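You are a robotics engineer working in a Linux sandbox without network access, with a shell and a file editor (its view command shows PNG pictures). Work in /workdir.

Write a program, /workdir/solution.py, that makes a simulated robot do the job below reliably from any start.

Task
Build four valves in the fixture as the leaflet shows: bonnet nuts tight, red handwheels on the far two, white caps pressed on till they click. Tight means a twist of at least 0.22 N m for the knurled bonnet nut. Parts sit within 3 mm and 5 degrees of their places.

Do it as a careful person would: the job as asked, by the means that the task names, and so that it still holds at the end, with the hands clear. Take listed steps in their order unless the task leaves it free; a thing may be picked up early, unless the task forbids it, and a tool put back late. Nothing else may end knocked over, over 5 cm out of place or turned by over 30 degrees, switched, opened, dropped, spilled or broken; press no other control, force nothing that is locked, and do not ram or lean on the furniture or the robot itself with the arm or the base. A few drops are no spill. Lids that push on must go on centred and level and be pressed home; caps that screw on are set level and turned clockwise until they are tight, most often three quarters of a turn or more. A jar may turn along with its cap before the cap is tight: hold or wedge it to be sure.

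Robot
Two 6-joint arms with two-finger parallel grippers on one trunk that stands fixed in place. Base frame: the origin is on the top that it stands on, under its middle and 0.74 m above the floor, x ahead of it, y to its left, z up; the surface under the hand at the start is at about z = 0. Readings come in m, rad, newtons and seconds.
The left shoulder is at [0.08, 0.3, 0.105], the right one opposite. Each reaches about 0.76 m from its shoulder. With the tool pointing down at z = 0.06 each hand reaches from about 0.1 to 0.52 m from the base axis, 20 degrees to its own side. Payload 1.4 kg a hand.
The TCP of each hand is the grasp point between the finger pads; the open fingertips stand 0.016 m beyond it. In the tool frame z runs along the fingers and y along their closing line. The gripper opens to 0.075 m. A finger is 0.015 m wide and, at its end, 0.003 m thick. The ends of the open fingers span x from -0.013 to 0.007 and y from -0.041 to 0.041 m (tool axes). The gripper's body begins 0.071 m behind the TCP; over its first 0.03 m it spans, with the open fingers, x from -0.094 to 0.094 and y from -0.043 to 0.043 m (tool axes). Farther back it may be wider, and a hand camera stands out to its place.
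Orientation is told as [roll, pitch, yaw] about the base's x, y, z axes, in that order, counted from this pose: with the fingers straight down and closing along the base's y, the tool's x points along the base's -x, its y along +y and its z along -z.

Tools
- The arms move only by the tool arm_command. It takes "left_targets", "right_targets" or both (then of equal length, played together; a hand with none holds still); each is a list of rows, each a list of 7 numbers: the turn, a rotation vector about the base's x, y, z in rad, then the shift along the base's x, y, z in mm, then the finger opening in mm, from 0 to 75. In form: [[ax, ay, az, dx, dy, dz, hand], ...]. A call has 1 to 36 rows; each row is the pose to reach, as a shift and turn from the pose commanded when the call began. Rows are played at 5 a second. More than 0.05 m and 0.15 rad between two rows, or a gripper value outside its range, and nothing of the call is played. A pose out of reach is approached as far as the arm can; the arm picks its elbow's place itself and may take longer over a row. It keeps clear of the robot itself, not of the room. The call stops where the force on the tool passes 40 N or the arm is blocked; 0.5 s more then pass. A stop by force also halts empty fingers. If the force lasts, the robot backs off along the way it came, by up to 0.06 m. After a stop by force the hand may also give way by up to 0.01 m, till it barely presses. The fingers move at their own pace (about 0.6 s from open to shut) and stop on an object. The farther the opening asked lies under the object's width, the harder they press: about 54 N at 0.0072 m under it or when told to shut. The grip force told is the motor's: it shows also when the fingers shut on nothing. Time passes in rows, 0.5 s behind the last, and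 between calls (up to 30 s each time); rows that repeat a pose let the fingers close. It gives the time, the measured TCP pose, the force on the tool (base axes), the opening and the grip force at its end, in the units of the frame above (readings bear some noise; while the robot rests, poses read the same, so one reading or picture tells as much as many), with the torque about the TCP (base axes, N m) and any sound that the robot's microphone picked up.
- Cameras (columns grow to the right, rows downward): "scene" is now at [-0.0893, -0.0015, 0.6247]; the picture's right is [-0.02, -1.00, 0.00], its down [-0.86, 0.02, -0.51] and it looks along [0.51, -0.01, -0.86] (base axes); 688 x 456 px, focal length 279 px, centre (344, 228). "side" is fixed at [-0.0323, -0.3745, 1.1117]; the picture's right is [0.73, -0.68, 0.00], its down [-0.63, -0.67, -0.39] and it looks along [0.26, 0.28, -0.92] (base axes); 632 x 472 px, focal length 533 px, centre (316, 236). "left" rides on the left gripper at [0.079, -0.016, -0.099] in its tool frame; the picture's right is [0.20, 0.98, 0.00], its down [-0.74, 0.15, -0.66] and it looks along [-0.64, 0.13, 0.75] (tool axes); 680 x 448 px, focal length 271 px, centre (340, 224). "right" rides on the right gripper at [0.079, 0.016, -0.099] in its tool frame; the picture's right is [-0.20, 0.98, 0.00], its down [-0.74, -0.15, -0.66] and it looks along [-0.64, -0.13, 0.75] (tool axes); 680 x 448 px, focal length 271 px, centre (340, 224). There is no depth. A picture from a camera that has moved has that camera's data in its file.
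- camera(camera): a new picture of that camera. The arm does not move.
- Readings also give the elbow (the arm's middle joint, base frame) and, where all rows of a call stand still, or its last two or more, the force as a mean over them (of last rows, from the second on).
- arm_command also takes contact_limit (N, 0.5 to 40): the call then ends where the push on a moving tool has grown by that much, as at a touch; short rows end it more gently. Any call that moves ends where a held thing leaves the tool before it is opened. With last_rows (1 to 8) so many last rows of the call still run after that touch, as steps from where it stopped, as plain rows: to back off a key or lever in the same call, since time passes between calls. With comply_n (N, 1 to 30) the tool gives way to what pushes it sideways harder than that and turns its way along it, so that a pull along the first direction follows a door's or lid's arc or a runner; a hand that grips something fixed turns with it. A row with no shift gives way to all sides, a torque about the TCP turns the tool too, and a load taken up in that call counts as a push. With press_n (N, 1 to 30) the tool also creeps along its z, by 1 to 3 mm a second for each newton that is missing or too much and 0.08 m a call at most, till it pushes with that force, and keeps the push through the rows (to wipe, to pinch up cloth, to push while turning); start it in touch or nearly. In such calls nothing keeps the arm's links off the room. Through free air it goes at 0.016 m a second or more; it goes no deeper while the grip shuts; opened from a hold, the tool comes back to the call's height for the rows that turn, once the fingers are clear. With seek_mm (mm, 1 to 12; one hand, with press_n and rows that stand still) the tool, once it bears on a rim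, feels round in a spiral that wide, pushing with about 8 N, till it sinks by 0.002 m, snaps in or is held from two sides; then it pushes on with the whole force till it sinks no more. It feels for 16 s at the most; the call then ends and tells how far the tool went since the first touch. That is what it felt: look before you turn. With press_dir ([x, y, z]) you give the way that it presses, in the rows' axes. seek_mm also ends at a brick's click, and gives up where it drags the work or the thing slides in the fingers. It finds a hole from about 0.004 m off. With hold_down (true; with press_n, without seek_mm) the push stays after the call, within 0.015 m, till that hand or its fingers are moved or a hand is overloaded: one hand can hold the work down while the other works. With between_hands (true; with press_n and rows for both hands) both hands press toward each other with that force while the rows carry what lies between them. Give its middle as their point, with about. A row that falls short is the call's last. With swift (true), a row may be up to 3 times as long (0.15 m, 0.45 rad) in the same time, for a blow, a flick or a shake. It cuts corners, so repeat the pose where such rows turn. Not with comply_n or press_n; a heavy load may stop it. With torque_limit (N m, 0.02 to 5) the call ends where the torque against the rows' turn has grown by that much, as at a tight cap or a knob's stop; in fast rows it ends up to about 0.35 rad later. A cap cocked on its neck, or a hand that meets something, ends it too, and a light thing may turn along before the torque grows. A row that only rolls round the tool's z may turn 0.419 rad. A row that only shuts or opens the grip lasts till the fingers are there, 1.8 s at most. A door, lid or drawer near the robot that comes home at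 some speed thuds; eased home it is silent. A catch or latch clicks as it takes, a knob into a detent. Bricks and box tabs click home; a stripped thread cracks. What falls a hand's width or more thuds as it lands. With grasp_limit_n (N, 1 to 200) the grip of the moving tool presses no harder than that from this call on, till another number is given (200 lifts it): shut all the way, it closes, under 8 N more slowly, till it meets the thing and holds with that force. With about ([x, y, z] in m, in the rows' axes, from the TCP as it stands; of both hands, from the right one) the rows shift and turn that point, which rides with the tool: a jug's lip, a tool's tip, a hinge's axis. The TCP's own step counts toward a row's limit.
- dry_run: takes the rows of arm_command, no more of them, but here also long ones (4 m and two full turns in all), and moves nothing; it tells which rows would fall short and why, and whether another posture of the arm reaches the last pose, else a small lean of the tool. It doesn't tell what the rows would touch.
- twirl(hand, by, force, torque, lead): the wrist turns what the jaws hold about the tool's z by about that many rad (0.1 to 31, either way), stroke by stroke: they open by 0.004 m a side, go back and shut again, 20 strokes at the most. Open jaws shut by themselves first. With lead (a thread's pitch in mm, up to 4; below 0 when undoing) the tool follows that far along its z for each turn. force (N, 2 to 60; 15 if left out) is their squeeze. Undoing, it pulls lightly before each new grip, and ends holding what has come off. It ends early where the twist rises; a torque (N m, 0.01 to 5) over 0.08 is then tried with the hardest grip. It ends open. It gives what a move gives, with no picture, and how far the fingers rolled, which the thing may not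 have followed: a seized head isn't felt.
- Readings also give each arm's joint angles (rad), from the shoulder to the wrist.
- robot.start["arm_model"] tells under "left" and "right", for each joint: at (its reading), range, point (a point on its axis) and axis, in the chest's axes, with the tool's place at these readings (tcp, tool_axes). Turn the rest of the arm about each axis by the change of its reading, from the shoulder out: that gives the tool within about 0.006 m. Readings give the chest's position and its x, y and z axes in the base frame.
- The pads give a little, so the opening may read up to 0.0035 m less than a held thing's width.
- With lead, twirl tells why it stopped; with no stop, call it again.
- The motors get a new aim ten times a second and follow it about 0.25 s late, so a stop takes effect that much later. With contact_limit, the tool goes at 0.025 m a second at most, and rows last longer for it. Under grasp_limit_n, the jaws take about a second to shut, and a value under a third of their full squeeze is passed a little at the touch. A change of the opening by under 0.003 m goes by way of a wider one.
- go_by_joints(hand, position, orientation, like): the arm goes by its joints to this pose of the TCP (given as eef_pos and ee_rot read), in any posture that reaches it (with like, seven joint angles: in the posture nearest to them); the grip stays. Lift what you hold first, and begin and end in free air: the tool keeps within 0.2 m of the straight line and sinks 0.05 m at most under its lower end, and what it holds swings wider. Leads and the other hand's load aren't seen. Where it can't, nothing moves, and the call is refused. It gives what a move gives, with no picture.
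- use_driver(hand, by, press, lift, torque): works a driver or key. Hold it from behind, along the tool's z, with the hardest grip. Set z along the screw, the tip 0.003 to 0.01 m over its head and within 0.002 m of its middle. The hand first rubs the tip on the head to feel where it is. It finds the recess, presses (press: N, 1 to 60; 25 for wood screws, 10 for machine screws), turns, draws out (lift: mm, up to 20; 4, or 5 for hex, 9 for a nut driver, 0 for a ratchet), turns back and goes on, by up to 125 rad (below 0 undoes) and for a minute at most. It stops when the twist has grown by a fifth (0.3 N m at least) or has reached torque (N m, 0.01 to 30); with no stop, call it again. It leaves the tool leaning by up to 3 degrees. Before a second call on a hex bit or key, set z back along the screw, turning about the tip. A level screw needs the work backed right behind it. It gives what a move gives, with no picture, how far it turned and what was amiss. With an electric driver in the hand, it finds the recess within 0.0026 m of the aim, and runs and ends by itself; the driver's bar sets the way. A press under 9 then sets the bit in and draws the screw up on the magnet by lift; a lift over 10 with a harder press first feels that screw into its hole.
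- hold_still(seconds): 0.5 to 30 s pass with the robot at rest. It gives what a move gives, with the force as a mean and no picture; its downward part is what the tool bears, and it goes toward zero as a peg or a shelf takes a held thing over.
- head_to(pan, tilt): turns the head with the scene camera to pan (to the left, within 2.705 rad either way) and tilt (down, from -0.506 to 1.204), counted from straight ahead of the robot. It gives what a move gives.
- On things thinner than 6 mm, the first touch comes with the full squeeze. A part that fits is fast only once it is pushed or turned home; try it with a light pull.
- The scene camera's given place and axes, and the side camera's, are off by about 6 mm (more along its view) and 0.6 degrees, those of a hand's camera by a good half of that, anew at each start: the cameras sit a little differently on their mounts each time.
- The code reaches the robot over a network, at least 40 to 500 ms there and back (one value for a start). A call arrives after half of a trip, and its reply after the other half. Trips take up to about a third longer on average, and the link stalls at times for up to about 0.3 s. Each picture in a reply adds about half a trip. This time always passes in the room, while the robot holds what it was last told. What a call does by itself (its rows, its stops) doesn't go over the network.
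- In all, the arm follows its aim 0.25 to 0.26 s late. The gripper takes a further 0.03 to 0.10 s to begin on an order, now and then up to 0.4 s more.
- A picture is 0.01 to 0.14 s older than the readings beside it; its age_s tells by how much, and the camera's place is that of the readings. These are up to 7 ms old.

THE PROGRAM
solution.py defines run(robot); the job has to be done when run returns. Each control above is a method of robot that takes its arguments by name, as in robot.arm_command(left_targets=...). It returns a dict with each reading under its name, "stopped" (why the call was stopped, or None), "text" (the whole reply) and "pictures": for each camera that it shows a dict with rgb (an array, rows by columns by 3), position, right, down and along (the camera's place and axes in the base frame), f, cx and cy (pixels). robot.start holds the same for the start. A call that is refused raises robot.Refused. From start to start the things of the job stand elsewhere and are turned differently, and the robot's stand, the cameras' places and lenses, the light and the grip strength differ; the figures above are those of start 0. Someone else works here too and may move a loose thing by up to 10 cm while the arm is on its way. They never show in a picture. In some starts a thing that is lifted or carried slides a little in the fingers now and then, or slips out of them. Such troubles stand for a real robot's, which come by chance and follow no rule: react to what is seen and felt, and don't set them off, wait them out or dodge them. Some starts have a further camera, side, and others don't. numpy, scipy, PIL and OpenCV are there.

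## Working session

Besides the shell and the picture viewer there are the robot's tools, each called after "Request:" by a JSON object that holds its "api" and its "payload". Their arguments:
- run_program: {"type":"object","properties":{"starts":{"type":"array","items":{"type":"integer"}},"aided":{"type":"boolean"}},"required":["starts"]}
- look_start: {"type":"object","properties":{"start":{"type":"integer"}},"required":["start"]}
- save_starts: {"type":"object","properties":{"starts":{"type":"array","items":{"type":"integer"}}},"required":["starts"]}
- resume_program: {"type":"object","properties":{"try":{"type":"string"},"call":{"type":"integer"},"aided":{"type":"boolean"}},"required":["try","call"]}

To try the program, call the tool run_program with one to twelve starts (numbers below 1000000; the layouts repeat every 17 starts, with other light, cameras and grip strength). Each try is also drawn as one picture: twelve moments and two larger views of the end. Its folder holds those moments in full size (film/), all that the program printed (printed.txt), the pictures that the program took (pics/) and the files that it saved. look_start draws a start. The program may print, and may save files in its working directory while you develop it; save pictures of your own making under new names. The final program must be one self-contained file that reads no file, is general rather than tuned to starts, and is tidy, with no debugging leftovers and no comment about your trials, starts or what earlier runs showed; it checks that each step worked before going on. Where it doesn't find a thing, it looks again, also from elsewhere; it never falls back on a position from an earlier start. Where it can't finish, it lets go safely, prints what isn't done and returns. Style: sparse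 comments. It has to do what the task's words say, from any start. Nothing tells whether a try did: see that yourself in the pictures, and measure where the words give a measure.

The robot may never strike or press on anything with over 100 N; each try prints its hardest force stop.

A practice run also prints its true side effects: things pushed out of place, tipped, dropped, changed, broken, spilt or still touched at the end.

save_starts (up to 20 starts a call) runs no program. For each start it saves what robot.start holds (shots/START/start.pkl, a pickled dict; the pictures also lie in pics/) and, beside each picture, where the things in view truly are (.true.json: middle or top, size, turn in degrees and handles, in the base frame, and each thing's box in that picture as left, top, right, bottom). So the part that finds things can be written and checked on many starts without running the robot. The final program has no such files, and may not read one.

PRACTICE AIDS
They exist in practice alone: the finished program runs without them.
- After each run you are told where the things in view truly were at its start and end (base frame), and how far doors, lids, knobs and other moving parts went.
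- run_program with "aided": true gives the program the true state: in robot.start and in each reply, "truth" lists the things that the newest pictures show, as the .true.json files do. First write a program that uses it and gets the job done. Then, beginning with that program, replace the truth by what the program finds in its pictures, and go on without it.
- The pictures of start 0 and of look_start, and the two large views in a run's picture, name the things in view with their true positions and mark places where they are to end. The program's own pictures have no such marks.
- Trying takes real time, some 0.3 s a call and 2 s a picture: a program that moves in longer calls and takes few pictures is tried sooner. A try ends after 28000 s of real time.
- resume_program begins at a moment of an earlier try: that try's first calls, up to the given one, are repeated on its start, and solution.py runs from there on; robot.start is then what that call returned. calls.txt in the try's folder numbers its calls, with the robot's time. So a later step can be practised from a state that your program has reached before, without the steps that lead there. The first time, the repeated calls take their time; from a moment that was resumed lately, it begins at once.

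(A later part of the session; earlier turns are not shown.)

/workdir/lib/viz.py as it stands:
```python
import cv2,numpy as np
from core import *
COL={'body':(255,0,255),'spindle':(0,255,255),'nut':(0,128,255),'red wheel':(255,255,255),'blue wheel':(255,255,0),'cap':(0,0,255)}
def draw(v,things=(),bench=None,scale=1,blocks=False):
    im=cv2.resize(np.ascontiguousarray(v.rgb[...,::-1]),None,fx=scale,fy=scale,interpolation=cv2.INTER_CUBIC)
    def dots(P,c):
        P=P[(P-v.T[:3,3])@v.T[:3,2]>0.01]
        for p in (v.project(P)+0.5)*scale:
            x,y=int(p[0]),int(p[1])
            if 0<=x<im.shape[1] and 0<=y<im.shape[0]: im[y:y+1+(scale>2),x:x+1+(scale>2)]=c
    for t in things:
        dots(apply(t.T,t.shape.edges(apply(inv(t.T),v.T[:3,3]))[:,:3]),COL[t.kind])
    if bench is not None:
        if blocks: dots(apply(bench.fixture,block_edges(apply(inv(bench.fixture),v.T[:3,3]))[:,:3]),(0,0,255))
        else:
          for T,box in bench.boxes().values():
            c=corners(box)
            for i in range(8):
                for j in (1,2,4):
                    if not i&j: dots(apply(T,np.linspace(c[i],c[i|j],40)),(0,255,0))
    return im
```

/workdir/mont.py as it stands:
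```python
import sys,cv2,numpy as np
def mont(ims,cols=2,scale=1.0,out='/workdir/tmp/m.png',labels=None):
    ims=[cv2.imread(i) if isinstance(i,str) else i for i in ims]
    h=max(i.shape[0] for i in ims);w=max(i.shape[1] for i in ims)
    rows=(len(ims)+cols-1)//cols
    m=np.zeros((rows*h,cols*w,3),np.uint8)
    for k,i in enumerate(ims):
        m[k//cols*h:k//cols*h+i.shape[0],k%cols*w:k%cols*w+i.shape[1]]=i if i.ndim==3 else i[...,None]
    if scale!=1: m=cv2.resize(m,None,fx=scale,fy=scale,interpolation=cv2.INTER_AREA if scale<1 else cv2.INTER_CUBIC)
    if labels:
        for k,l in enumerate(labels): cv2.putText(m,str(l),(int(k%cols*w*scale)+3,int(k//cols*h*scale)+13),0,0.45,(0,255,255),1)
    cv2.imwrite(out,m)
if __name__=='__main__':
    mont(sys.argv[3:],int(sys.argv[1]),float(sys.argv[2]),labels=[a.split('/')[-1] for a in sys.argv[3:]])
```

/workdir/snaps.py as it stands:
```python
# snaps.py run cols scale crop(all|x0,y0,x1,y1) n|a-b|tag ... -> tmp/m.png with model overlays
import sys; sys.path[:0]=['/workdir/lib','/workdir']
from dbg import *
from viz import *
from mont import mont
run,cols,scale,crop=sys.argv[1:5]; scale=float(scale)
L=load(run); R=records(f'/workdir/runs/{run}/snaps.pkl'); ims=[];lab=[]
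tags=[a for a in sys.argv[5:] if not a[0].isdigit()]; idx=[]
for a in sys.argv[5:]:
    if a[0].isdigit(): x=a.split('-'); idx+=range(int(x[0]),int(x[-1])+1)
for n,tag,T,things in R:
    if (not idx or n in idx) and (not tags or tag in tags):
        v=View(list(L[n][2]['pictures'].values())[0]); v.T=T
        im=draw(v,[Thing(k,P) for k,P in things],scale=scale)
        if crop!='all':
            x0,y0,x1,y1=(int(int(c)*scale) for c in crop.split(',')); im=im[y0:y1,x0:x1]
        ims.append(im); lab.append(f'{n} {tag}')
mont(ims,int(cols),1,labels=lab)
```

```bash
cd /workdir; cat > tmp/tr.sh <<'E'
#!/bin/bash
# tr.sh run a b
awk -v a=$2 -v b=$3 '$1>=a && $1<=b' /workdir/runs/$1/trace.txt | grep -v '>> dry_run \[.All' | cut -c1-${4:-220}
E
chmod +x tmp/tr.sh; tmp/tr.sh 015_start4 97 141; tmp/tr.sh 015_start4 199 222; python3 snaps.py 015_start4 4 0.7 all 97-141 199-221
```

```text
97 sight [-0.10 -0.12 0.30]
97 mounted body 3 [-0.19 0.03 -0.14] 0.00 0.62 146
97 FETCH left body [73.8 457.3 27.1]
98    >> dry_run ['every row is in reach']
100 hover body True body [73.8 457.3 27.1] [0.52 -0.26 -0.93] 1.00 0.01
101    >> dry_run ['every row is in reach']
102 plan 2 [269.2 302.3 26.6] lean 0.21 tilt 0.00
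104 close look [-0.31 0.25 -0.12] 12.99 0.74
106 grip 26.40 [-0.67 0.04 0.35] [1.38 -0.40 0.83 -0.46 -0.19 -1.28]
107 held [-0.49 -0.00 0.32] 13.32 0.01 0.70
108 TROUBLE the body slipped out of the fingers
114 FETCH left body [75.5 453.0 25.6]
115    >> dry_run ['every row is in reach']
117 hover body True body [75.5 453.0 25.6] [0.88 0.20 0.47] 0.99 0.01
118    >> dry_run ['every row is in reach']
119 plan 2 [269.2 302.3 26.6] lean 0.21 tilt 0.00
121 close look [-0.58 -0.10 -0.19] 12.81 0.69
123 grip 26.40 [-0.85 -0.70 -0.77] [1.37 -0.43 0.85 -0.46 -0.19 -1.24]
124 held [-0.74 -0.06 0.16] 12.96 0.02 0.70
126    >> dry_run ['every row is in reach']
127    >> arm_command ['stopped in row 9 (left hand): the held thing left the tool; the commanded pose is now the measured one']
127 TROUBLE the body slipped out of the fingers
133 FETCH left body [66.0 454.0 27.6]
134    >> dry_run ['every row is in reach']
136 hover body True body [66.0 454.0 27.6] [14.0 -10.1 -11.2] 0.70 1.50
137    >> dry_run ['every row is in reach']
138 plan None [292.3 24.3 13.9] lean -0.41 tilt 1.50
140 close look [1.3 -6.4 -1.1] 14.43 0.29
140 TROUBLE the body is not between the fingers
199 sight [0.23 -2.22 -0.93]
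199 mounted body 1 [0.21 0.25 0.02] 0.01 0.65 148
199 FETCH left body [83.3 445.1 23.7]
200    >> dry_run ['every row is in reach']
202 hover body False body [83.3 445.1 23.7] [0.00 0.00 0.00] 0.71 0.00
202 TROUBLE the part is not where it was seen
205    >> dry_run ['every row is in reach']
209 FETCH left body [89.9 446.4 22.0]
210    >> dry_run ['every row is in reach']
212 hover body False body [89.9 446.4 22.0] [0.00 0.00 0.00] 0.64 0.00
212 TROUBLE the part is not where it was seen
218 FETCH left body [82.9 450.7 23.6]
219    >> dry_run ['every row is in reach']
221 hover body True body [82.9 450.7 23.6] [15.7 -3.8 4.1] 0.72 2.35
221 TROUBLE no way to get at the body
```

View /workdir/tmp/m.png

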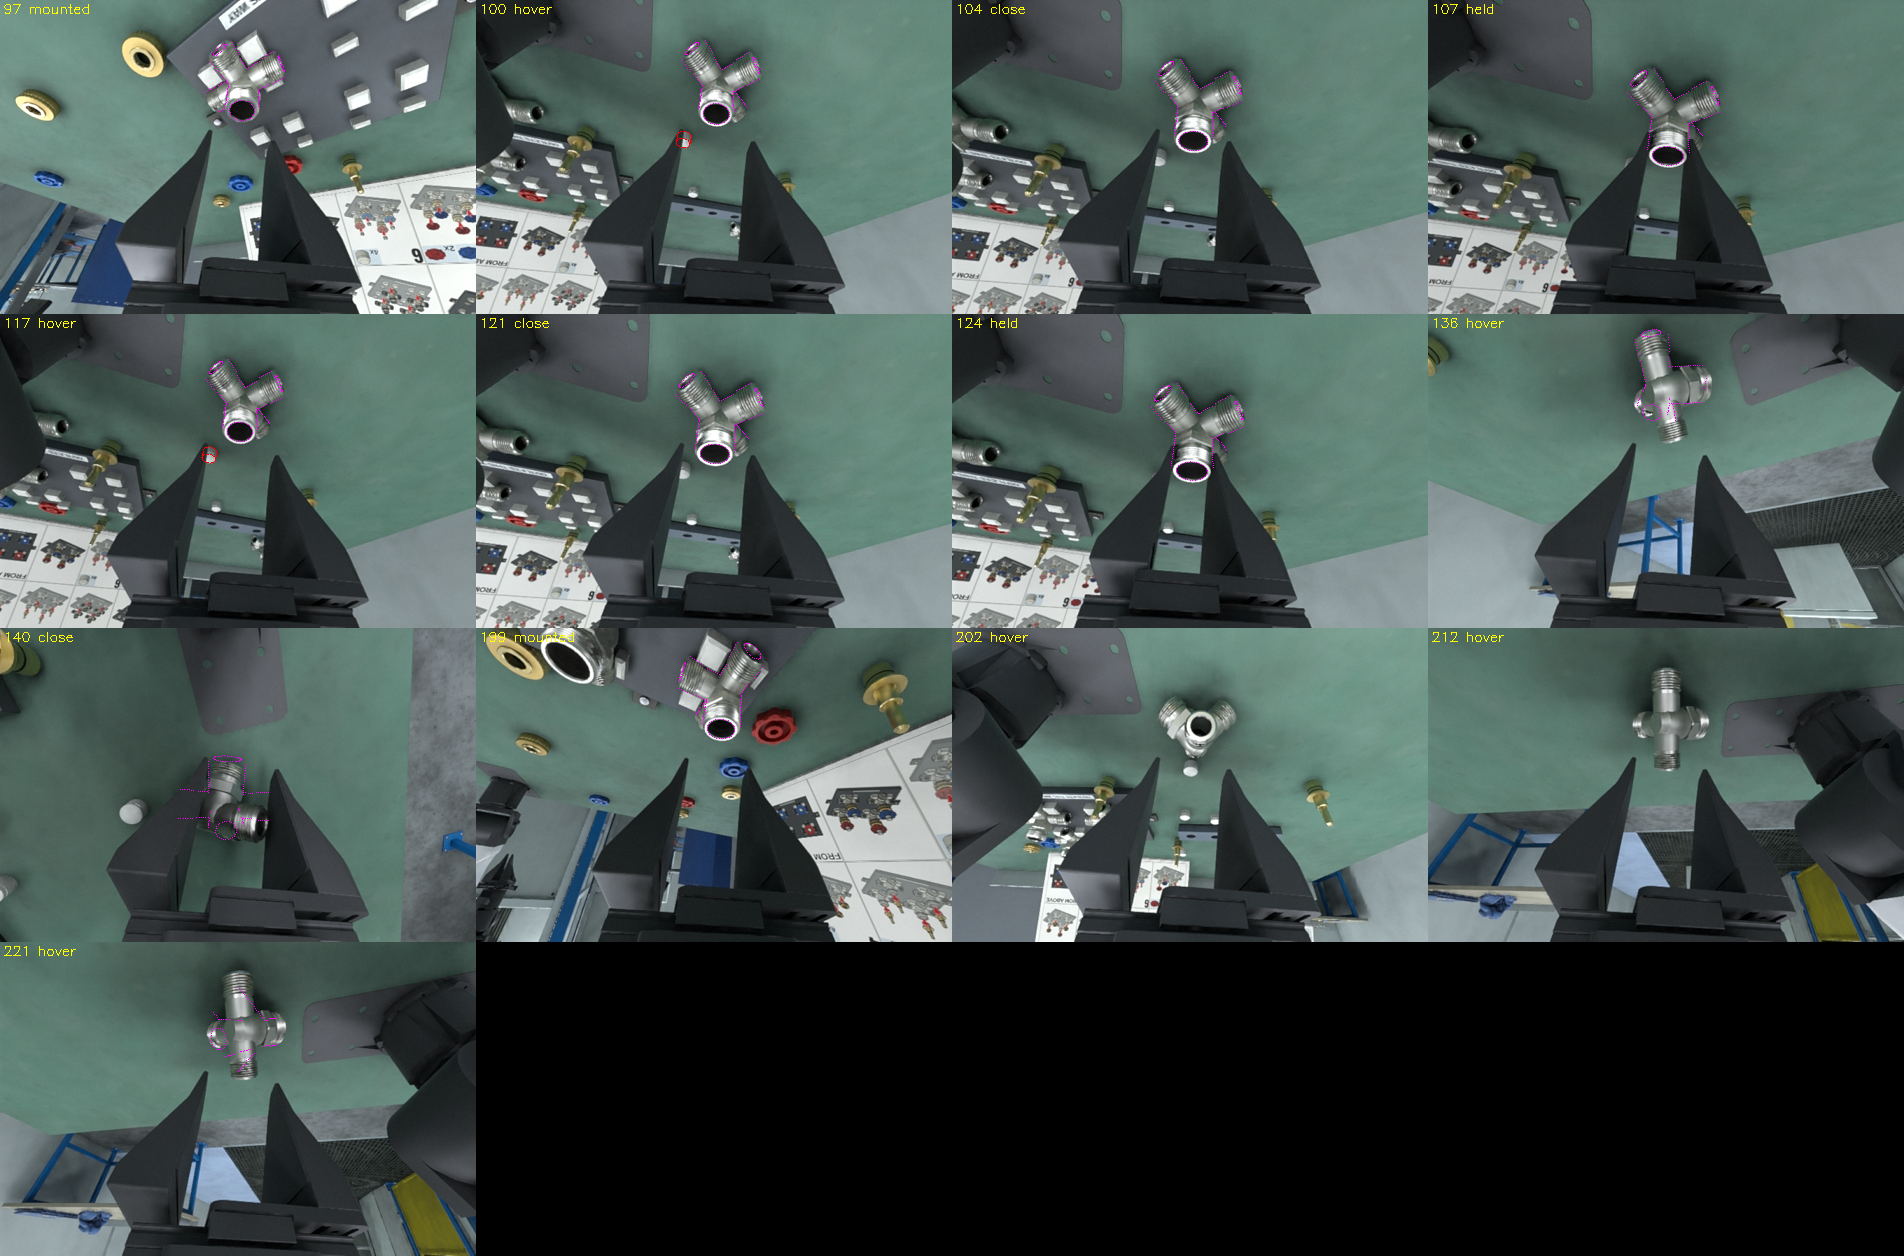

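```bash
cd /workdir; for s in 0 5 9 10 11 12 16; do echo == $s; grep -E 'FETCH|FASTEN|PUSH|SLID|TROUBLE|GIVING UP|SEARCH|>> (arm|twirl)' runs/015_start$s/trace.txt | grep -v 'torque' | cut -c1-150 | grep -B1 -E 'PUSH|SLID|TROUBLE|GIVING UP|SEARCH|>> (arm|twirl)' | grep -v '^--' | head -40; done
```

```text
== 0
72 FETCH right body [559.9 -410.6 25.5]
82    >> arm_command ['stopped in row 8 (right hand): the held thing left the tool; the commanded pose is now the measured one']
82 TROUBLE the body slipped out of the fingers
143 FETCH right body [514.4 15.5 25.5]
148 TROUBLE the body is not between the fingers
154 FETCH right body [518.5 17.5 25.0]
176 FETCH SEARCH body []
183 FETCH right body [538.7 -451.8 25.5]
185 TROUBLE the part is not where it was seen
191 FETCH right body [592.8 -484.5 27.3]
193 TROUBLE the part is not where it was seen
478 FETCH right nut [478.3 -367.7 9.4]
593 TROUBLE the nut does not go into its seat
809 FETCH right red wheel [508.1 -161.3 9.2]
811 TROUBLE no way to get at the red wheel
838 FETCH right red wheel [497.9 -163.2 2.4]
838 PUSH
916 FETCH left cap [350.0 384.3 7.6]
933    >> arm_command ['heard: snap']
937 FETCH left cap [446.2 250.8 6.8]
951    >> arm_command ['heard: snap']
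955 FETCH left cap [546.9 288.1 7.1]
973    >> arm_command ['heard: snap']
1000 FETCH right cap [141.5 -2.1 7.2]
1020    >> arm_command ['heard: snap']
== 5
646 FETCH left cap [541.0 241.4 6.5]
668    >> arm_command ['heard: snap']
672 FETCH left cap [490.0 79.2 7.3]
691    >> arm_command ['heard: snap']
695 FETCH left cap [448.9 120.5 7.6]
720    >> arm_command ['heard: snap']
728 TROUBLE the cap does not sit right
734 FETCH left cap [281.2 3.0 106.8]
758 TROUBLE the cap does not click
763 hold 0.26 0.60 SLID [4.2 -0.0 8.9] [0.00 0.00 -0.00]
764    >> arm_command ['stopped in row 5 (left hand): the force on the tool passed its limit at 40 N (the readings are from after the stop); the comma
767 FETCH left cap [143.6 25.9 7.2]
770 TROUBLE the part is not where it was seen
775 FETCH right cap [147.6 -386.6 7.2]
781 TROUBLE the part is not where it was seen
788 FETCH left cap [116.2 253.6 7.3]
810 TROUBLE no way to get at the cap
810 FETCH right cap [143.6 25.9 7.2]
813 TROUBLE the part is not where it was seen
819 FETCH right cap [149.4 57.2 7.9]
822 TROUBLE the part is not where it was seen
828 FETCH right cap [178.9 40.2 6.4]
830 TROUBLE the part is not where it was seen
836 FETCH right cap [178.8 19.7 7.8]
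838 TROUBLE the part is not where it was seen
844 FETCH left cap [77.5 76.8 11.0]
848 TROUBLE the part is not where it was seen
856 FETCH left cap [202.9 5.7 7.8]
858 TROUBLE the part is not where it was seen
864 FETCH left cap [91.4 -43.1 7.7]
867 TROUBLE the part is not where it was seen
874 FETCH left cap [115.2 252.8 7.2]
877 TROUBLE no way to get at the cap
883 FETCH left cap [202.9 5.7 7.8]
885 TROUBLE the part is not where it was seen
891 FETCH right cap [115.2 252.8 7.2]
892 PUSH
898 TROUBLE no way to get at the cap
898 FETCH left cap [115.2 252.8 7.2]
898 PUSH
== 9
351 FETCH right nut [340.1 -453.5 8.1]
464 TROUBLE the nut does not go into its seat
689 FETCH right nut [481.5 -676.0 9.0]
694 TROUBLE the nut is not between the fingers
910 FETCH right cap [158.9 -174.6 7.9]
928    >> arm_command ['heard: snap']
932 FETCH right cap [399.2 -45.9 7.4]
949    >> arm_command ['heard: snap']
953 FETCH right cap [342.1 -115.7 7.7]
976    >> arm_command ['heard: snap']
980 FETCH right cap [559.7 -75.5 7.7]
997    >> arm_command ['heard: snap']
== 10
138 FETCH right body [147.4 -405.0 23.3]
151    >> arm_command ['stopped in row 8 (right hand): the held thing left the tool; the commanded pose is now the measured one']
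151 TROUBLE the body slipped out of the fingers
157 FETCH right body [139.3 -379.8 24.7]
160 TROUBLE no way to get at the body
167 FETCH right body [130.5 -370.5 11.5]
167 PUSH
179    >> arm_command ["right hand out of reach, approached as far as the arm can: row 5 (row 5: the arm would meet the robot's body; short by 0.003 m
179 TROUBLE the arm was stopped on its way
181    >> arm_command ["right hand out of reach, approached as far as the arm can: row 1 (row 1: the arm would meet the robot's body; short by 0.006 m
187 FETCH right body [139.5 -376.1 27.4]
190 TROUBLE no way to get at the body
197 FETCH right body [130.6 -370.7 11.7]
197 PUSH
370 FETCH right spindle [29.6 -138.2 14.3]
370 PUSH
384 FETCH left spindle [95.6 -138.6 13.2]
394 TROUBLE the fingers did not close on the spindle
401 FETCH left spindle [93.8 -143.1 14.5]
410 TROUBLE the fingers did not close on the spindle
417 FETCH left spindle [94.2 -141.9 13.3]
426 TROUBLE the fingers did not close on the spindle
433 FETCH left spindle [94.2 -139.7 15.5]
442 TROUBLE the fingers did not close on the spindle
449 FETCH left spindle [95.2 -140.9 14.0]
458 TROUBLE the fingers did not close on the spindle
465 FETCH left spindle [96.0 -142.0 13.0]
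474 TROUBLE the fingers did not close on the spindle
481 FETCH SEARCH spindle [array([ 0.098, -0.141,  0.014])]
488 FETCH SEARCH spindle [array([ 0.098, -0.141,  0.014])]
518 FETCH SEARCH spindle [array([ 0.1  , -0.138,  0.013])]
548 FETCH SEARCH spindle [array([ 0.1  , -0.138,  0.013])]
554 FETCH SEARCH spindle [array([ 0.1  , -0.138,  0.013])]
584 FETCH SEARCH spindle [array([ 0.1  , -0.138,  0.013])]
614 GIVING UP not every spindle could be found and fitted
== 11
473 FASTEN right nut [366.5 -4.3 73.0]
511 FETCH SEARCH nut []
518 FETCH SEARCH nut []
549 FETCH SEARCH nut []
579 FETCH right nut [517.7 -9.6 10.0]
593 TROUBLE the way is out of reach
763 FETCH right cap [173.8 78.1 7.0]
779    >> arm_command ['heard: snap']
783 FETCH left cap [429.6 546.4 6.7]
799    >> arm_command ['heard: snap']
802 FETCH left cap [100.3 170.1 7.1]
823    >> arm_command ['heard: snap']
827 FETCH left cap [519.4 56.2 6.8]
845    >> arm_command ['heard: snap']
== 12
264 FETCH left spindle [558.7 281.7 31.9]
275 TROUBLE the spindle has turned in the fingers
307 FETCH left nut [117.2 -73.2 8.8]
320    >> arm_command ['stopped in row 10 (left hand): the held thing left the tool; the commanded pose is now the measured one']
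320 TROUBLE the nut slipped out of the fingers
326 FETCH left nut [165.5 47.2 11.9]
331 TROUBLE the nut lies the other way round
684 FETCH right nut [161.6 -98.7 17.8]
686 TROUBLE the part is not where it was seen
692 FETCH left nut [134.3 -102.5 10.1]
700 TROUBLE the nut lies the other way round
706 FETCH right nut [135.4 -102.7 12.0]
713 TROUBLE the nut lies the other way round
720 FETCH left nut [133.7 -102.8 9.9]
724 TROUBLE no way to get at the nut
730 FETCH left nut [134.7 -103.3 11.5]
737 TROUBLE the nut lies the other way round
744 FETCH right nut [133.9 -103.1 12.4]
750 TROUBLE the nut lies the other way round
756 FETCH right nut [161.6 -98.7 17.8]
758 TROUBLE the part is not where it was seen
764 FETCH left nut [135.3 -103.1 9.9]
772 TROUBLE the nut lies the other way round
778 FETCH left nut [161.6 -98.7 17.8]
780 TROUBLE the part is not where it was seen
786 FETCH SEARCH nut [array([ 0.162, -0.099,  0.018]), array([ 0.133, -0.103,  0.012])]
793 FETCH SEARCH nut [array([ 0.162, -0.099,  0.018]), array([ 0.133, -0.103,  0.012])]
822 FETCH SEARCH nut [array([ 0.162, -0.099,  0.018]), array([ 0.133, -0.103,  0.01 ])]
852 FETCH SEARCH nut [array([ 0.162, -0.099,  0.018]), array([ 0.133, -0.103,  0.01 ])]
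858 FETCH SEARCH nut [array([ 0.162, -0.099,  0.018]), array([ 0.133, -0.103,  0.01 ])]
888 FETCH SEARCH nut [array([ 0.162, -0.099,  0.018]), array([ 0.133, -0.103,  0.01 ])]
918 GIVING UP not every nut could be found and fitted
== 16
258 FETCH right nut [378.4 -351.8 8.1]
365 TROUBLE the nut does not go into its seat
818 FETCH left cap [370.3 254.8 7.5]
837    >> arm_command ['heard: snap']
841 FETCH right cap [468.2 -169.8 7.5]
860    >> arm_command ['heard: snap']
864 FETCH right cap [378.6 172.2 7.7]
878 hold 0.19 0.96 SLID [3.6 -0.1 1.3] [0.00 -0.00 -0.00]
889    >> arm_command ['heard: snap']
893 FETCH right cap [55.5 68.1 6.8]
916    >> arm_command ['heard: snap']
```

```bash
cd /workdir; tmp/tr.sh 015_start5 695 767 | grep -v dry_run; python3 snaps.py 015_start5 4 0.7 all 712-766
```

```text
695 sight [0.92 -0.35 -0.79]
695 mounted cap 0 [-0.45 0.08 0.87] 0.00 0.93 57
695 FETCH left cap [448.9 120.5 7.6]
697 hover cap True cap [448.9 120.5 7.6] [-0.62 -0.68 0.56] 1.19 0.00
698 plan 3 [281.0 2.9 96.0] lean 0.21 tilt 0.00
700 close look [0.49 -0.18 0.23] 1.14 0.97
702 grip 15.60 [0.13 -0.63 -0.95] [-0.46 0.64 -0.18 -0.63 -0.01 -0.09]
703 held [0.02 -0.49 -0.04] 1.10 0.01 0.92
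706 sight [-0.02 -0.06 -0.26]
706 hold 0.80 0.58  [0.17 0.09 0.11] [-0.00 0.00 0.00]
706 mounted spindle 3 [0.63 -0.52 0.03] 0.00 0.73 32
711 aligned 0 [0.00 0.00 0.00] [0.9 0.3 15.3]
712 sink 18.54 [-0.5 -0.2 4.5] [1.70 -2.70 3.00]
713 sink 18.09 [-0.8 -0.5 8.7] [1.9 -1.6 5.1]
713 sunk [1.6 -1.7 10.1]
718 aligned 1 [0.00 0.00 0.00] [-0.4 -0.4 14.7]
719 sink 15.86 [0.15 0.59 0.70] [-0.20 -1.60 1.70]
720    >> arm_command ['heard: snap']
720 sink 9.25 [-0.23 0.65 0.97] [2.1 -3.3 1.6]
721 sink 8.90 [-0.6 0.4 7.2] [3.1 -4.2 6.0]
721 sunk [-0.03 0.13 0.89]
724 sight [0.42 -1.27 0.71]
724 mounted cap 3 [-0.0 0.2 3.3] 0.00 0.91 40
726 sight [0.93 0.27 -0.22]
726 mounted cap 3 [0.19 0.05 3.00] 0.00 0.93 41
728 sight [-0.86 -1.67 1.03]
728 mounted cap 3 [0.1 0.0 3.6] 0.00 0.91 40
728 TROUBLE the cap does not sit right
734 FETCH left cap [281.2 3.0 106.8]
736 hover cap True cap [281.2 3.0 106.8] [-0.29 1.25 -0.59] 0.91 0.00
737 plan 3 [281.0 2.9 96.0] lean 0.21 tilt 0.00
739 close look [0.14 -0.44 -0.28] 98.71 0.90
741 grip 15.60 [0.69 0.49 -0.23] [-0.94 0.37 -0.18 -0.36 -0.03 -0.12]
742 held [-0.04 -0.46 -0.01] 98.71 0.01 0.63
745 sight [-0.43 0.10 -0.26]
745 hold 0.56 0.20  [-0.02 -0.04 0.04] [0.00 -0.00 -0.00]
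745 mounted spindle 3 [-0.12 0.06 -0.00] 0.00 0.47 7
745 mounted blue wheel 3 [1.13 0.08 0.02] 0.00 0.16 12
750 aligned 0 [0.00 0.00 0.00] [0.9 0.4 12.6]
751 sink 13.01 [-0.4 0.0 -7.3] [0.70 -0.40 -2.70]
752 sink 11.27 [-1.79 1.02 -1.32] [1.8 -4.0 2.6]
753 sink 11.01 [-1.07 1.63 0.16] [4.6 -5.7 5.3]
753 sunk [0.87 1.12 2.94]
754 press 3 [-1.93 -0.56 -0.81] False
755 press 6 [-1.22 0.29 -1.01] False
756 press 10 [-1.47 0.36 -1.38] False
757 press 14 [-0.97 1.07 -1.67] False
758 press 18 [-2.29 0.20 -2.23] False
758 TROUBLE the cap does not click
763 hold 0.26 0.60 SLID [4.2 -0.0 8.9] [0.00 0.00 -0.00]
764    >> arm_command ['stopped in row 5 (left hand): the force on the tool passed its limit at 40 N (the readings are from after the stop); the commanded pose is now the measured one']
765 sink 78.23 [0.2 -0.5 4.8] [2.3 1.0 7.4]
767 FETCH left cap [143.6 25.9 7.2]
```

View /workdir/tmp/m.png

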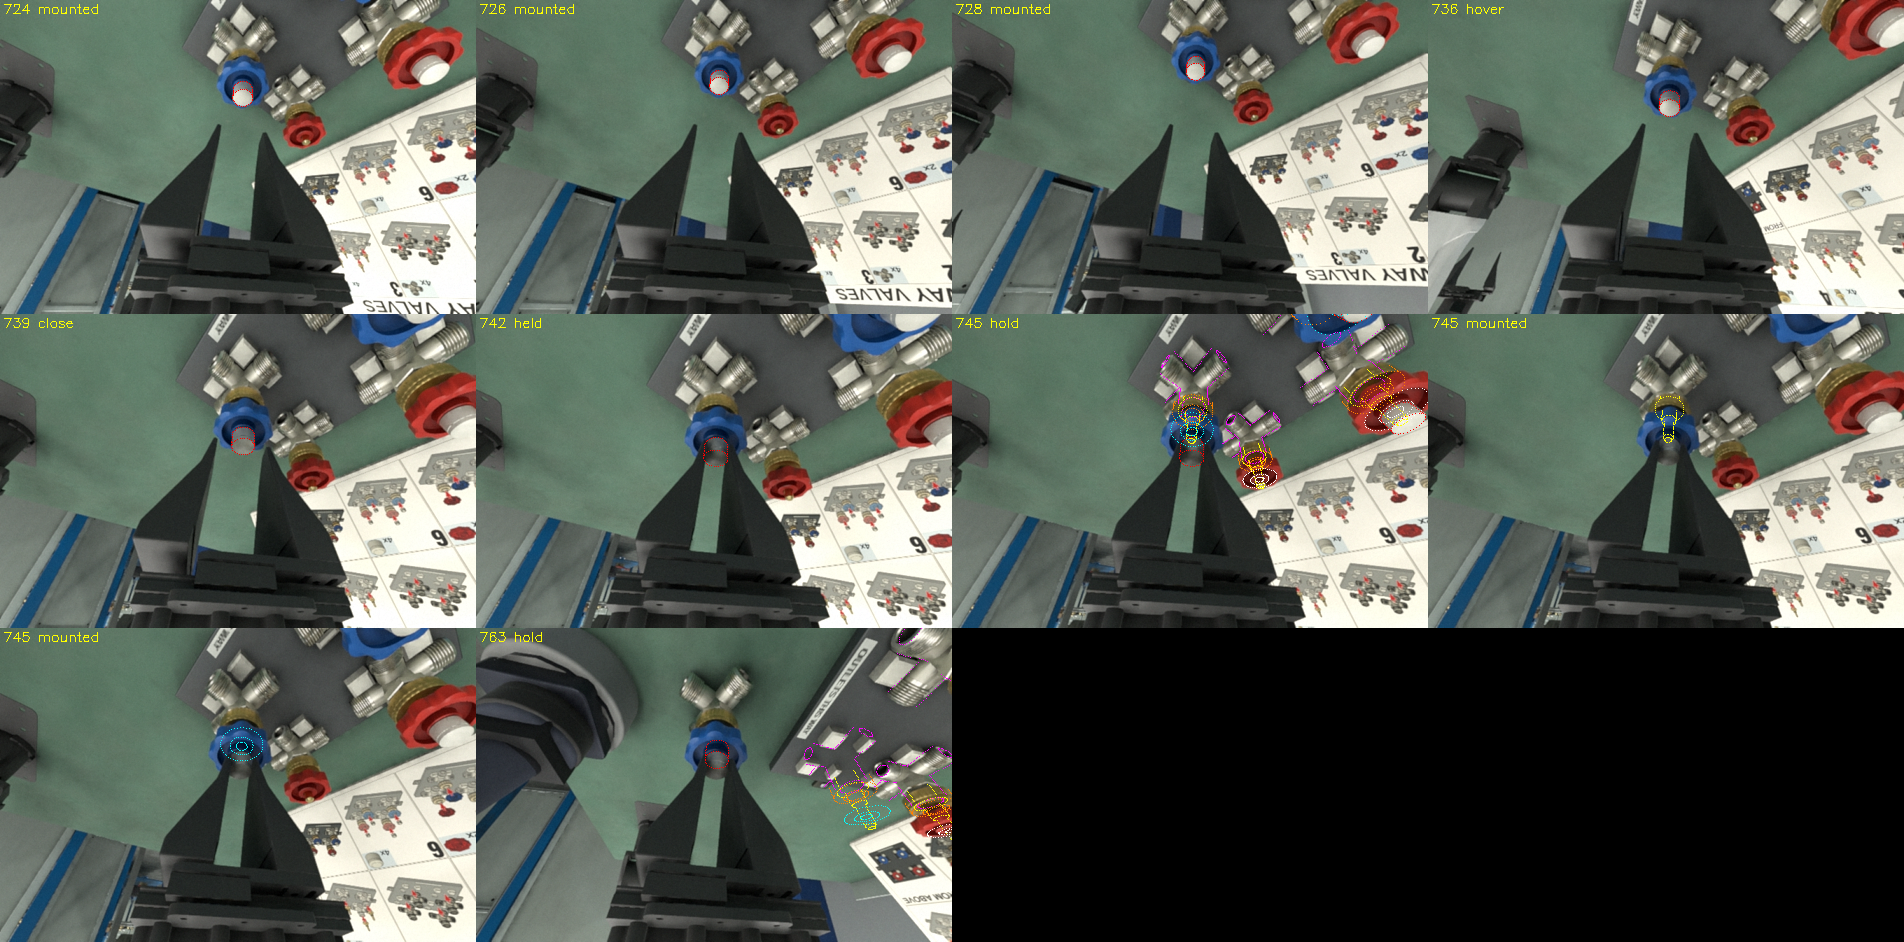

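```bash
cd /workdir; tmp/tr.sh 015_start3 228 266 | grep -v dry_run; tmp/tr.sh 015_start10 370 427 | grep -v dry_run; python3 snaps.py 015_start3 4 1 140,40,560,340 229-266; cp tmp/m.png tmp/m1.png;  python3 snaps.py 015_start10 4 1 140,40,560,340 371-427; cat show.py mont.py
```

```text
228 sight [0.03 -0.17 0.43]
228 mounted spindle 3 [-0.23 0.51 -1.53] 0.00 0.82 107
228 FETCH left spindle [137.1 178.2 14.3]
230 hover spindle True spindle [137.1 178.2 14.3] [-0.25 1.03 0.05] 0.95 1.38
231 plan None [140.0 0.0 0.0] lean -0.50 tilt 0.00
233 close look [0.35 -0.13 -0.48] 7.81 0.78
237 grip 24.50 [0.36 -0.55 -0.59] [-0.79 0.29 0.57 -0.32 -0.11 0.13]
237 TROUBLE the fingers did not close on the spindle
243 FETCH left spindle [137.0 178.8 13.8]
245 hover spindle True spindle [137.0 178.8 13.8] [-0.38 0.25 -0.33] 0.98 1.38
246 plan None [140.0 0.0 0.0] lean -0.50 tilt 0.00
248 close look [0.18 -0.40 0.29] 7.71 0.79
252 grip 24.50 [1.16 -0.85 -0.72] [-0.79 0.30 0.56 -0.32 -0.11 0.14]
252 TROUBLE the fingers did not close on the spindle
258 FETCH left spindle [136.7 178.4 13.7]
260 hover spindle True spindle [136.7 178.4 13.7] [-0.43 0.02 -0.62] 0.94 1.38
261 plan None [140.0 0.0 0.0] lean -0.50 tilt 0.00
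263 close look [0.31 -0.47 0.41] 7.48 0.79
265 grip 24.50 [1.14 -0.36 -0.25] [-0.79 0.31 0.55 -0.31 -0.11 0.13]
265 TROUBLE the fingers did not close on the spindle
370 sight [0.39 -0.20 -0.20]
370 mounted spindle 1 [0.36 1.20 -0.94] 0.00 0.86 113
370 FETCH right spindle [29.6 -138.2 14.3]
370 PUSH
373 hover spindle True spindle [29.6 -138.2 14.3] [2.43 1.37 -0.04] 0.92 1.38
384 FETCH left spindle [95.6 -138.6 13.2]
388 hover spindle True spindle [95.6 -138.6 13.2] [-2.1 -5.5 2.2] 0.77 1.38
390 plan None [140.0 0.0 0.0] lean 0.41 tilt 0.00
392 close look [0.14 0.99 -1.00] 8.29 0.65
394 grip 24.70 [0.27 0.85 -1.24] [-1.49 0.46 0.10 -1.01 0.01 0.14]
394 TROUBLE the fingers did not close on the spindle
401 FETCH left spindle [93.8 -143.1 14.5]
404 hover spindle True spindle [93.8 -143.1 14.5] [0.37 -1.43 -0.71] 0.76 1.38
406 plan None [140.0 0.0 0.0] lean 0.41 tilt 0.00
408 close look [-0.03 2.59 -0.57] 7.08 0.63
410 grip 24.70 [0.27 0.11 -0.29] [-1.49 0.45 0.11 -1.01 0.02 0.14]
410 TROUBLE the fingers did not close on the spindle
417 FETCH left spindle [94.2 -141.9 13.3]
420 hover spindle True spindle [94.2 -141.9 13.3] [0.13 0.39 2.72] 0.79 1.38
422 plan None [140.0 0.0 0.0] lean 0.41 tilt 0.00
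424 close look [-0.35 1.83 -0.57] 9.37 0.58
426 grip 24.30 [0.03 -0.39 0.20] [-1.49 0.44 0.11 -1.01 0.02 0.16]
426 TROUBLE the fingers did not close on the spindle
import sys; sys.path.insert(0,'/workdir/lib'); sys.path.insert(0,'/workdir')
from dev import *
from mont import mont
import cv2
# show.py run cols scale crop(x0,y0,x1,y1|all) idx...
run,cols,scale,crop=sys.argv[1:5]
L=load(run); ims=[];lab=[]
idx=[]
for a in sys.argv[5:]:
    if '-' in a: x,y=a.split('-'); idx+=range(int(x),min(len(L),int(y)+1))
    else: idx.append(int(a))
for i in idx:
    for c,p in L[i][2].get('pictures',{}).items():
        im=p['rgb'][...,::-1]
        if crop=='flip': im=im[::-1,::-1]
        elif crop!='all':
            x0,y0,x1,y1=map(int,crop.split(',')); im=im[y0:y1,x0:x1]
        ims.append(np.ascontiguousarray(im)); lab.append(f'{i} {c}')
mont(ims,int(cols),float(scale),labels=lab)
import sys,cv2,numpy as np
def mont(ims,cols=2,scale=1.0,out='/workdir/tmp/m.png',labels=None):
    ims=[cv2.imread(i) if isinstance(i,str) else i for i in ims]
    h=max(i.shape[0] for i in ims);w=max(i.shape[1] for i in ims)
    rows=(len(ims)+cols-1)//cols
    m=np.zeros((rows*h,cols*w,3),np.uint8)
    for k,i in enumerate(ims):
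        m[k//cols*h:k//cols*h+i.shape[0],k%cols*w:k%cols*w+i.shape[1]]=i if i.ndim==3 else i[...,None]
    if scale!=1: m=cv2.resize(m,None,fx=scale,fy=scale,interpolation=cv2.INTER_AREA if scale<1 else cv2.INTER_CUBIC)
    if labels:
        for k,l in enumerate(labels): cv2.putText(m,str(l),(int(k%cols*w*scale)+3,int(k//cols*h*scale)+13),0,0.45,(0,255,255),1)
    cv2.imwrite(out,m)
if __name__=='__main__':
    mont(sys.argv[3:],int(sys.argv[1]),float(sys.argv[2]),labels=[a.split('/')[-1] for a in sys.argv[3:]])
```

View /workdir/tmp/m1.png

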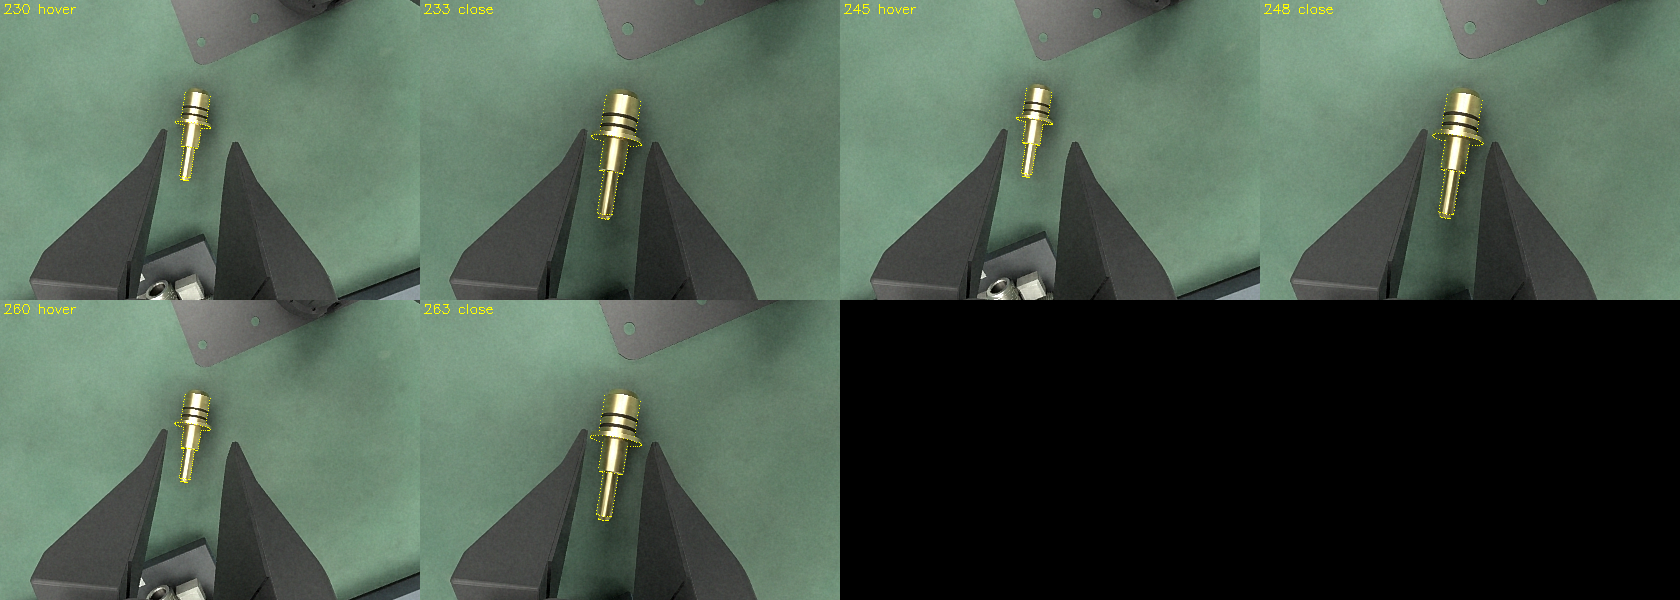

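View /workdir/tmp/m.png

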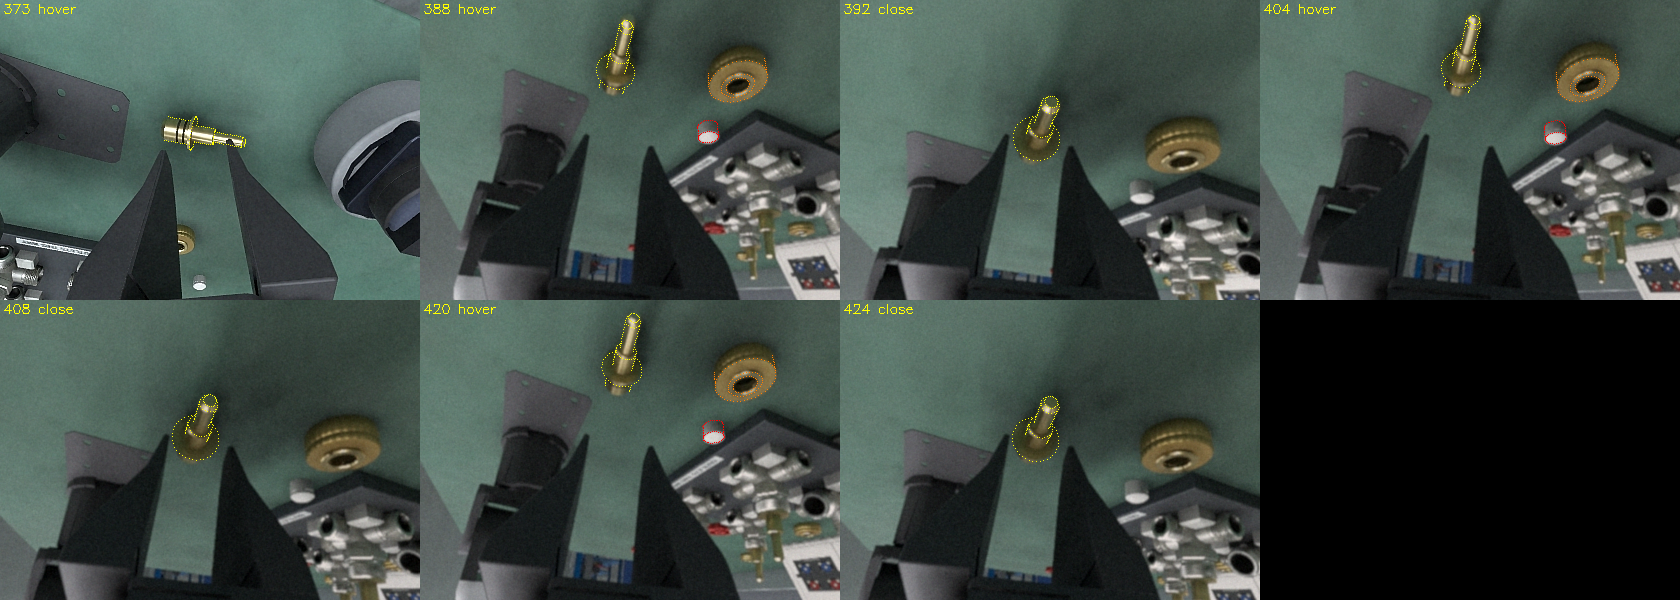

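```bash
cd /workdir; tmp/tr.sh 015_start10 138 300 | grep -vE 'dry_run|sink|sight' | cut -c1-150; python3 snaps.py 015_start10 5 0.9 140,20,560,320 150-270
```

```text
138 mounted body 1 [-0.70 0.99 -0.71] 0.00 0.74 170
138 FETCH right body [147.4 -405.0 23.3]
141 hover body True body [147.4 -405.0 23.3] [-1.26 -2.36 2.77] 0.95 0.01
143 plan 0 [368.3 -190.5 26.6] lean 0.10 tilt 0.00
145 close look [0.21 0.39 0.39] 13.38 0.77
147 grip 27.70 [0.24 0.89 0.05] [-0.98 -0.44 0.86 -0.46 -0.08 -0.86]
148 held [0.29 0.30 0.17] 13.56 0.02 0.72
151    >> arm_command ['stopped in row 8 (right hand): the held thing left the tool; the commanded pose is now the measured one']
151 TROUBLE the body slipped out of the fingers
157 FETCH right body [139.3 -379.8 24.7]
160 hover body True body [139.3 -379.8 24.7] [-8.8 9.3 -13.1] 0.86 1.49
160 TROUBLE no way to get at the body
167 FETCH right body [130.5 -370.5 11.5]
167 PUSH
177 hover body True body [130.5 -370.5 11.5] [9.0 -5.7 15.9] 0.89 0.01
179    >> arm_command ["right hand out of reach, approached as far as the arm can: row 5 (row 5: the arm would meet the robot's body; short by 0.003 m
179 TROUBLE the arm was stopped on its way
181    >> arm_command ["right hand out of reach, approached as far as the arm can: row 1 (row 1: the arm would meet the robot's body; short by 0.006 m
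187 FETCH right body [139.5 -376.1 27.4]
190 hover body True body [139.5 -376.1 27.4] [-8.9 5.4 -15.7] 0.86 1.49
190 TROUBLE no way to get at the body
197 FETCH right body [130.6 -370.7 11.7]
197 PUSH
200 hover body True body [130.6 -370.7 11.7] [0.09 -1.55 2.01] 0.86 1.50
213 FETCH right body [174.3 -331.7 23.5]
216 hover body True body [174.3 -331.7 23.5] [-9.5 9.7 -5.8] 0.85 1.50
219 hover body True body [164.9 -322.1 17.8] [-1.27 1.17 0.23] 0.83 1.50
221 plan None [173.1 0.1 13.9] lean -0.10 tilt 1.50
223 close look [0.88 -0.24 -1.80] 15.20 0.70
225 grip 26.20 [-0.29 -0.01 0.37] [-0.42 -0.38 0.98 -0.48 0.06 -0.55]
226 held [0.47 -0.12 -0.61] 14.59 1.49 0.81
230 hold 0.83 0.84  [0.03 0.07 0.04] [0.00 0.00 -0.00]
235 FETCH right body [161.2 -1.4 14.9]
237 hover body True body [161.2 -1.4 14.9] [1.01 -0.06 2.37] 0.87 1.50
238 plan None [149.6 7.9 13.9] lean 0.10 tilt 1.50
240 close look [-0.03 -0.45 -1.32] 14.93 0.73
242 grip 26.20 [-0.20 -0.03 -1.58] [1.17 0.22 0.40 -0.64 -0.07 -1.22]
243 held [0.34 0.03 -0.21] 14.72 1.49 0.79
247 hold 0.75 0.89  [0.07 -0.27 0.20] [-0.00 0.01 0.01]
251 FETCH right body [160.7 -2.5 14.8]
253 hover body True body [160.7 -2.5 14.8] [-9.7 8.7 11.1] 0.81 0.00
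256 hover body True body [151.0 6.2 25.9] [9.6 -8.8 -10.6] 0.86 1.50
258 hover body True body [160.6 -2.5 15.3] [-8.3 8.1 11.2] 0.78 0.00
260 plan 0 [368.3 -190.5 26.6] lean 0.21 tilt 0.00
262 close look [-0.16 -2.24 -0.16] 13.24 0.46
264 grip 23.90 [0.17 0.15 -0.55] [1.24 0.17 0.33 -0.59 0.21 0.97]
265 held [2.27 2.08 -0.14] 13.10 0.01 0.47
268 hold 0.42 0.55  [0.37 0.00 -0.13] [0.00 0.00 -0.01]
271 aligned 0 [0.00 0.00 0.00] [-0.5 0.3 14.8]
274 sunk [-1.5 -0.2 6.3]
277 mounted body 0 [0.2 -0.1 5.3] 0.00 0.43 102
279 mounted body 0 [0.30 -0.03 0.39] 0.00 0.49 115
279 FETCH right spindle [504.2 -243.6 31.4]
281 hover spindle True spindle [504.2 -243.6 31.4] [1.61 0.58 0.17] 1.14 0.00
282 plan 3 [273.2 -301.3 43.3] lean 0.21 tilt 0.00
284 close look [0.30 -0.01 0.26] -0.17 0.87
287 grip 11.80 [-0.08 -0.18 0.02] [0.10 0.72 -0.42 -0.48 -0.01 -0.15]
288 held [0.66 -0.04 0.39] 0.22 0.00 0.89
291 hold 0.87 0.91  [0.01 -0.03 -0.07] [-0.00 0.00 0.00]
291 mounted body 3 [0.11 -0.55 0.03] 0.00 0.83 147
296 aligned 0 [0.00 0.00 0.00] [-0.3 -0.0 24.2]
```

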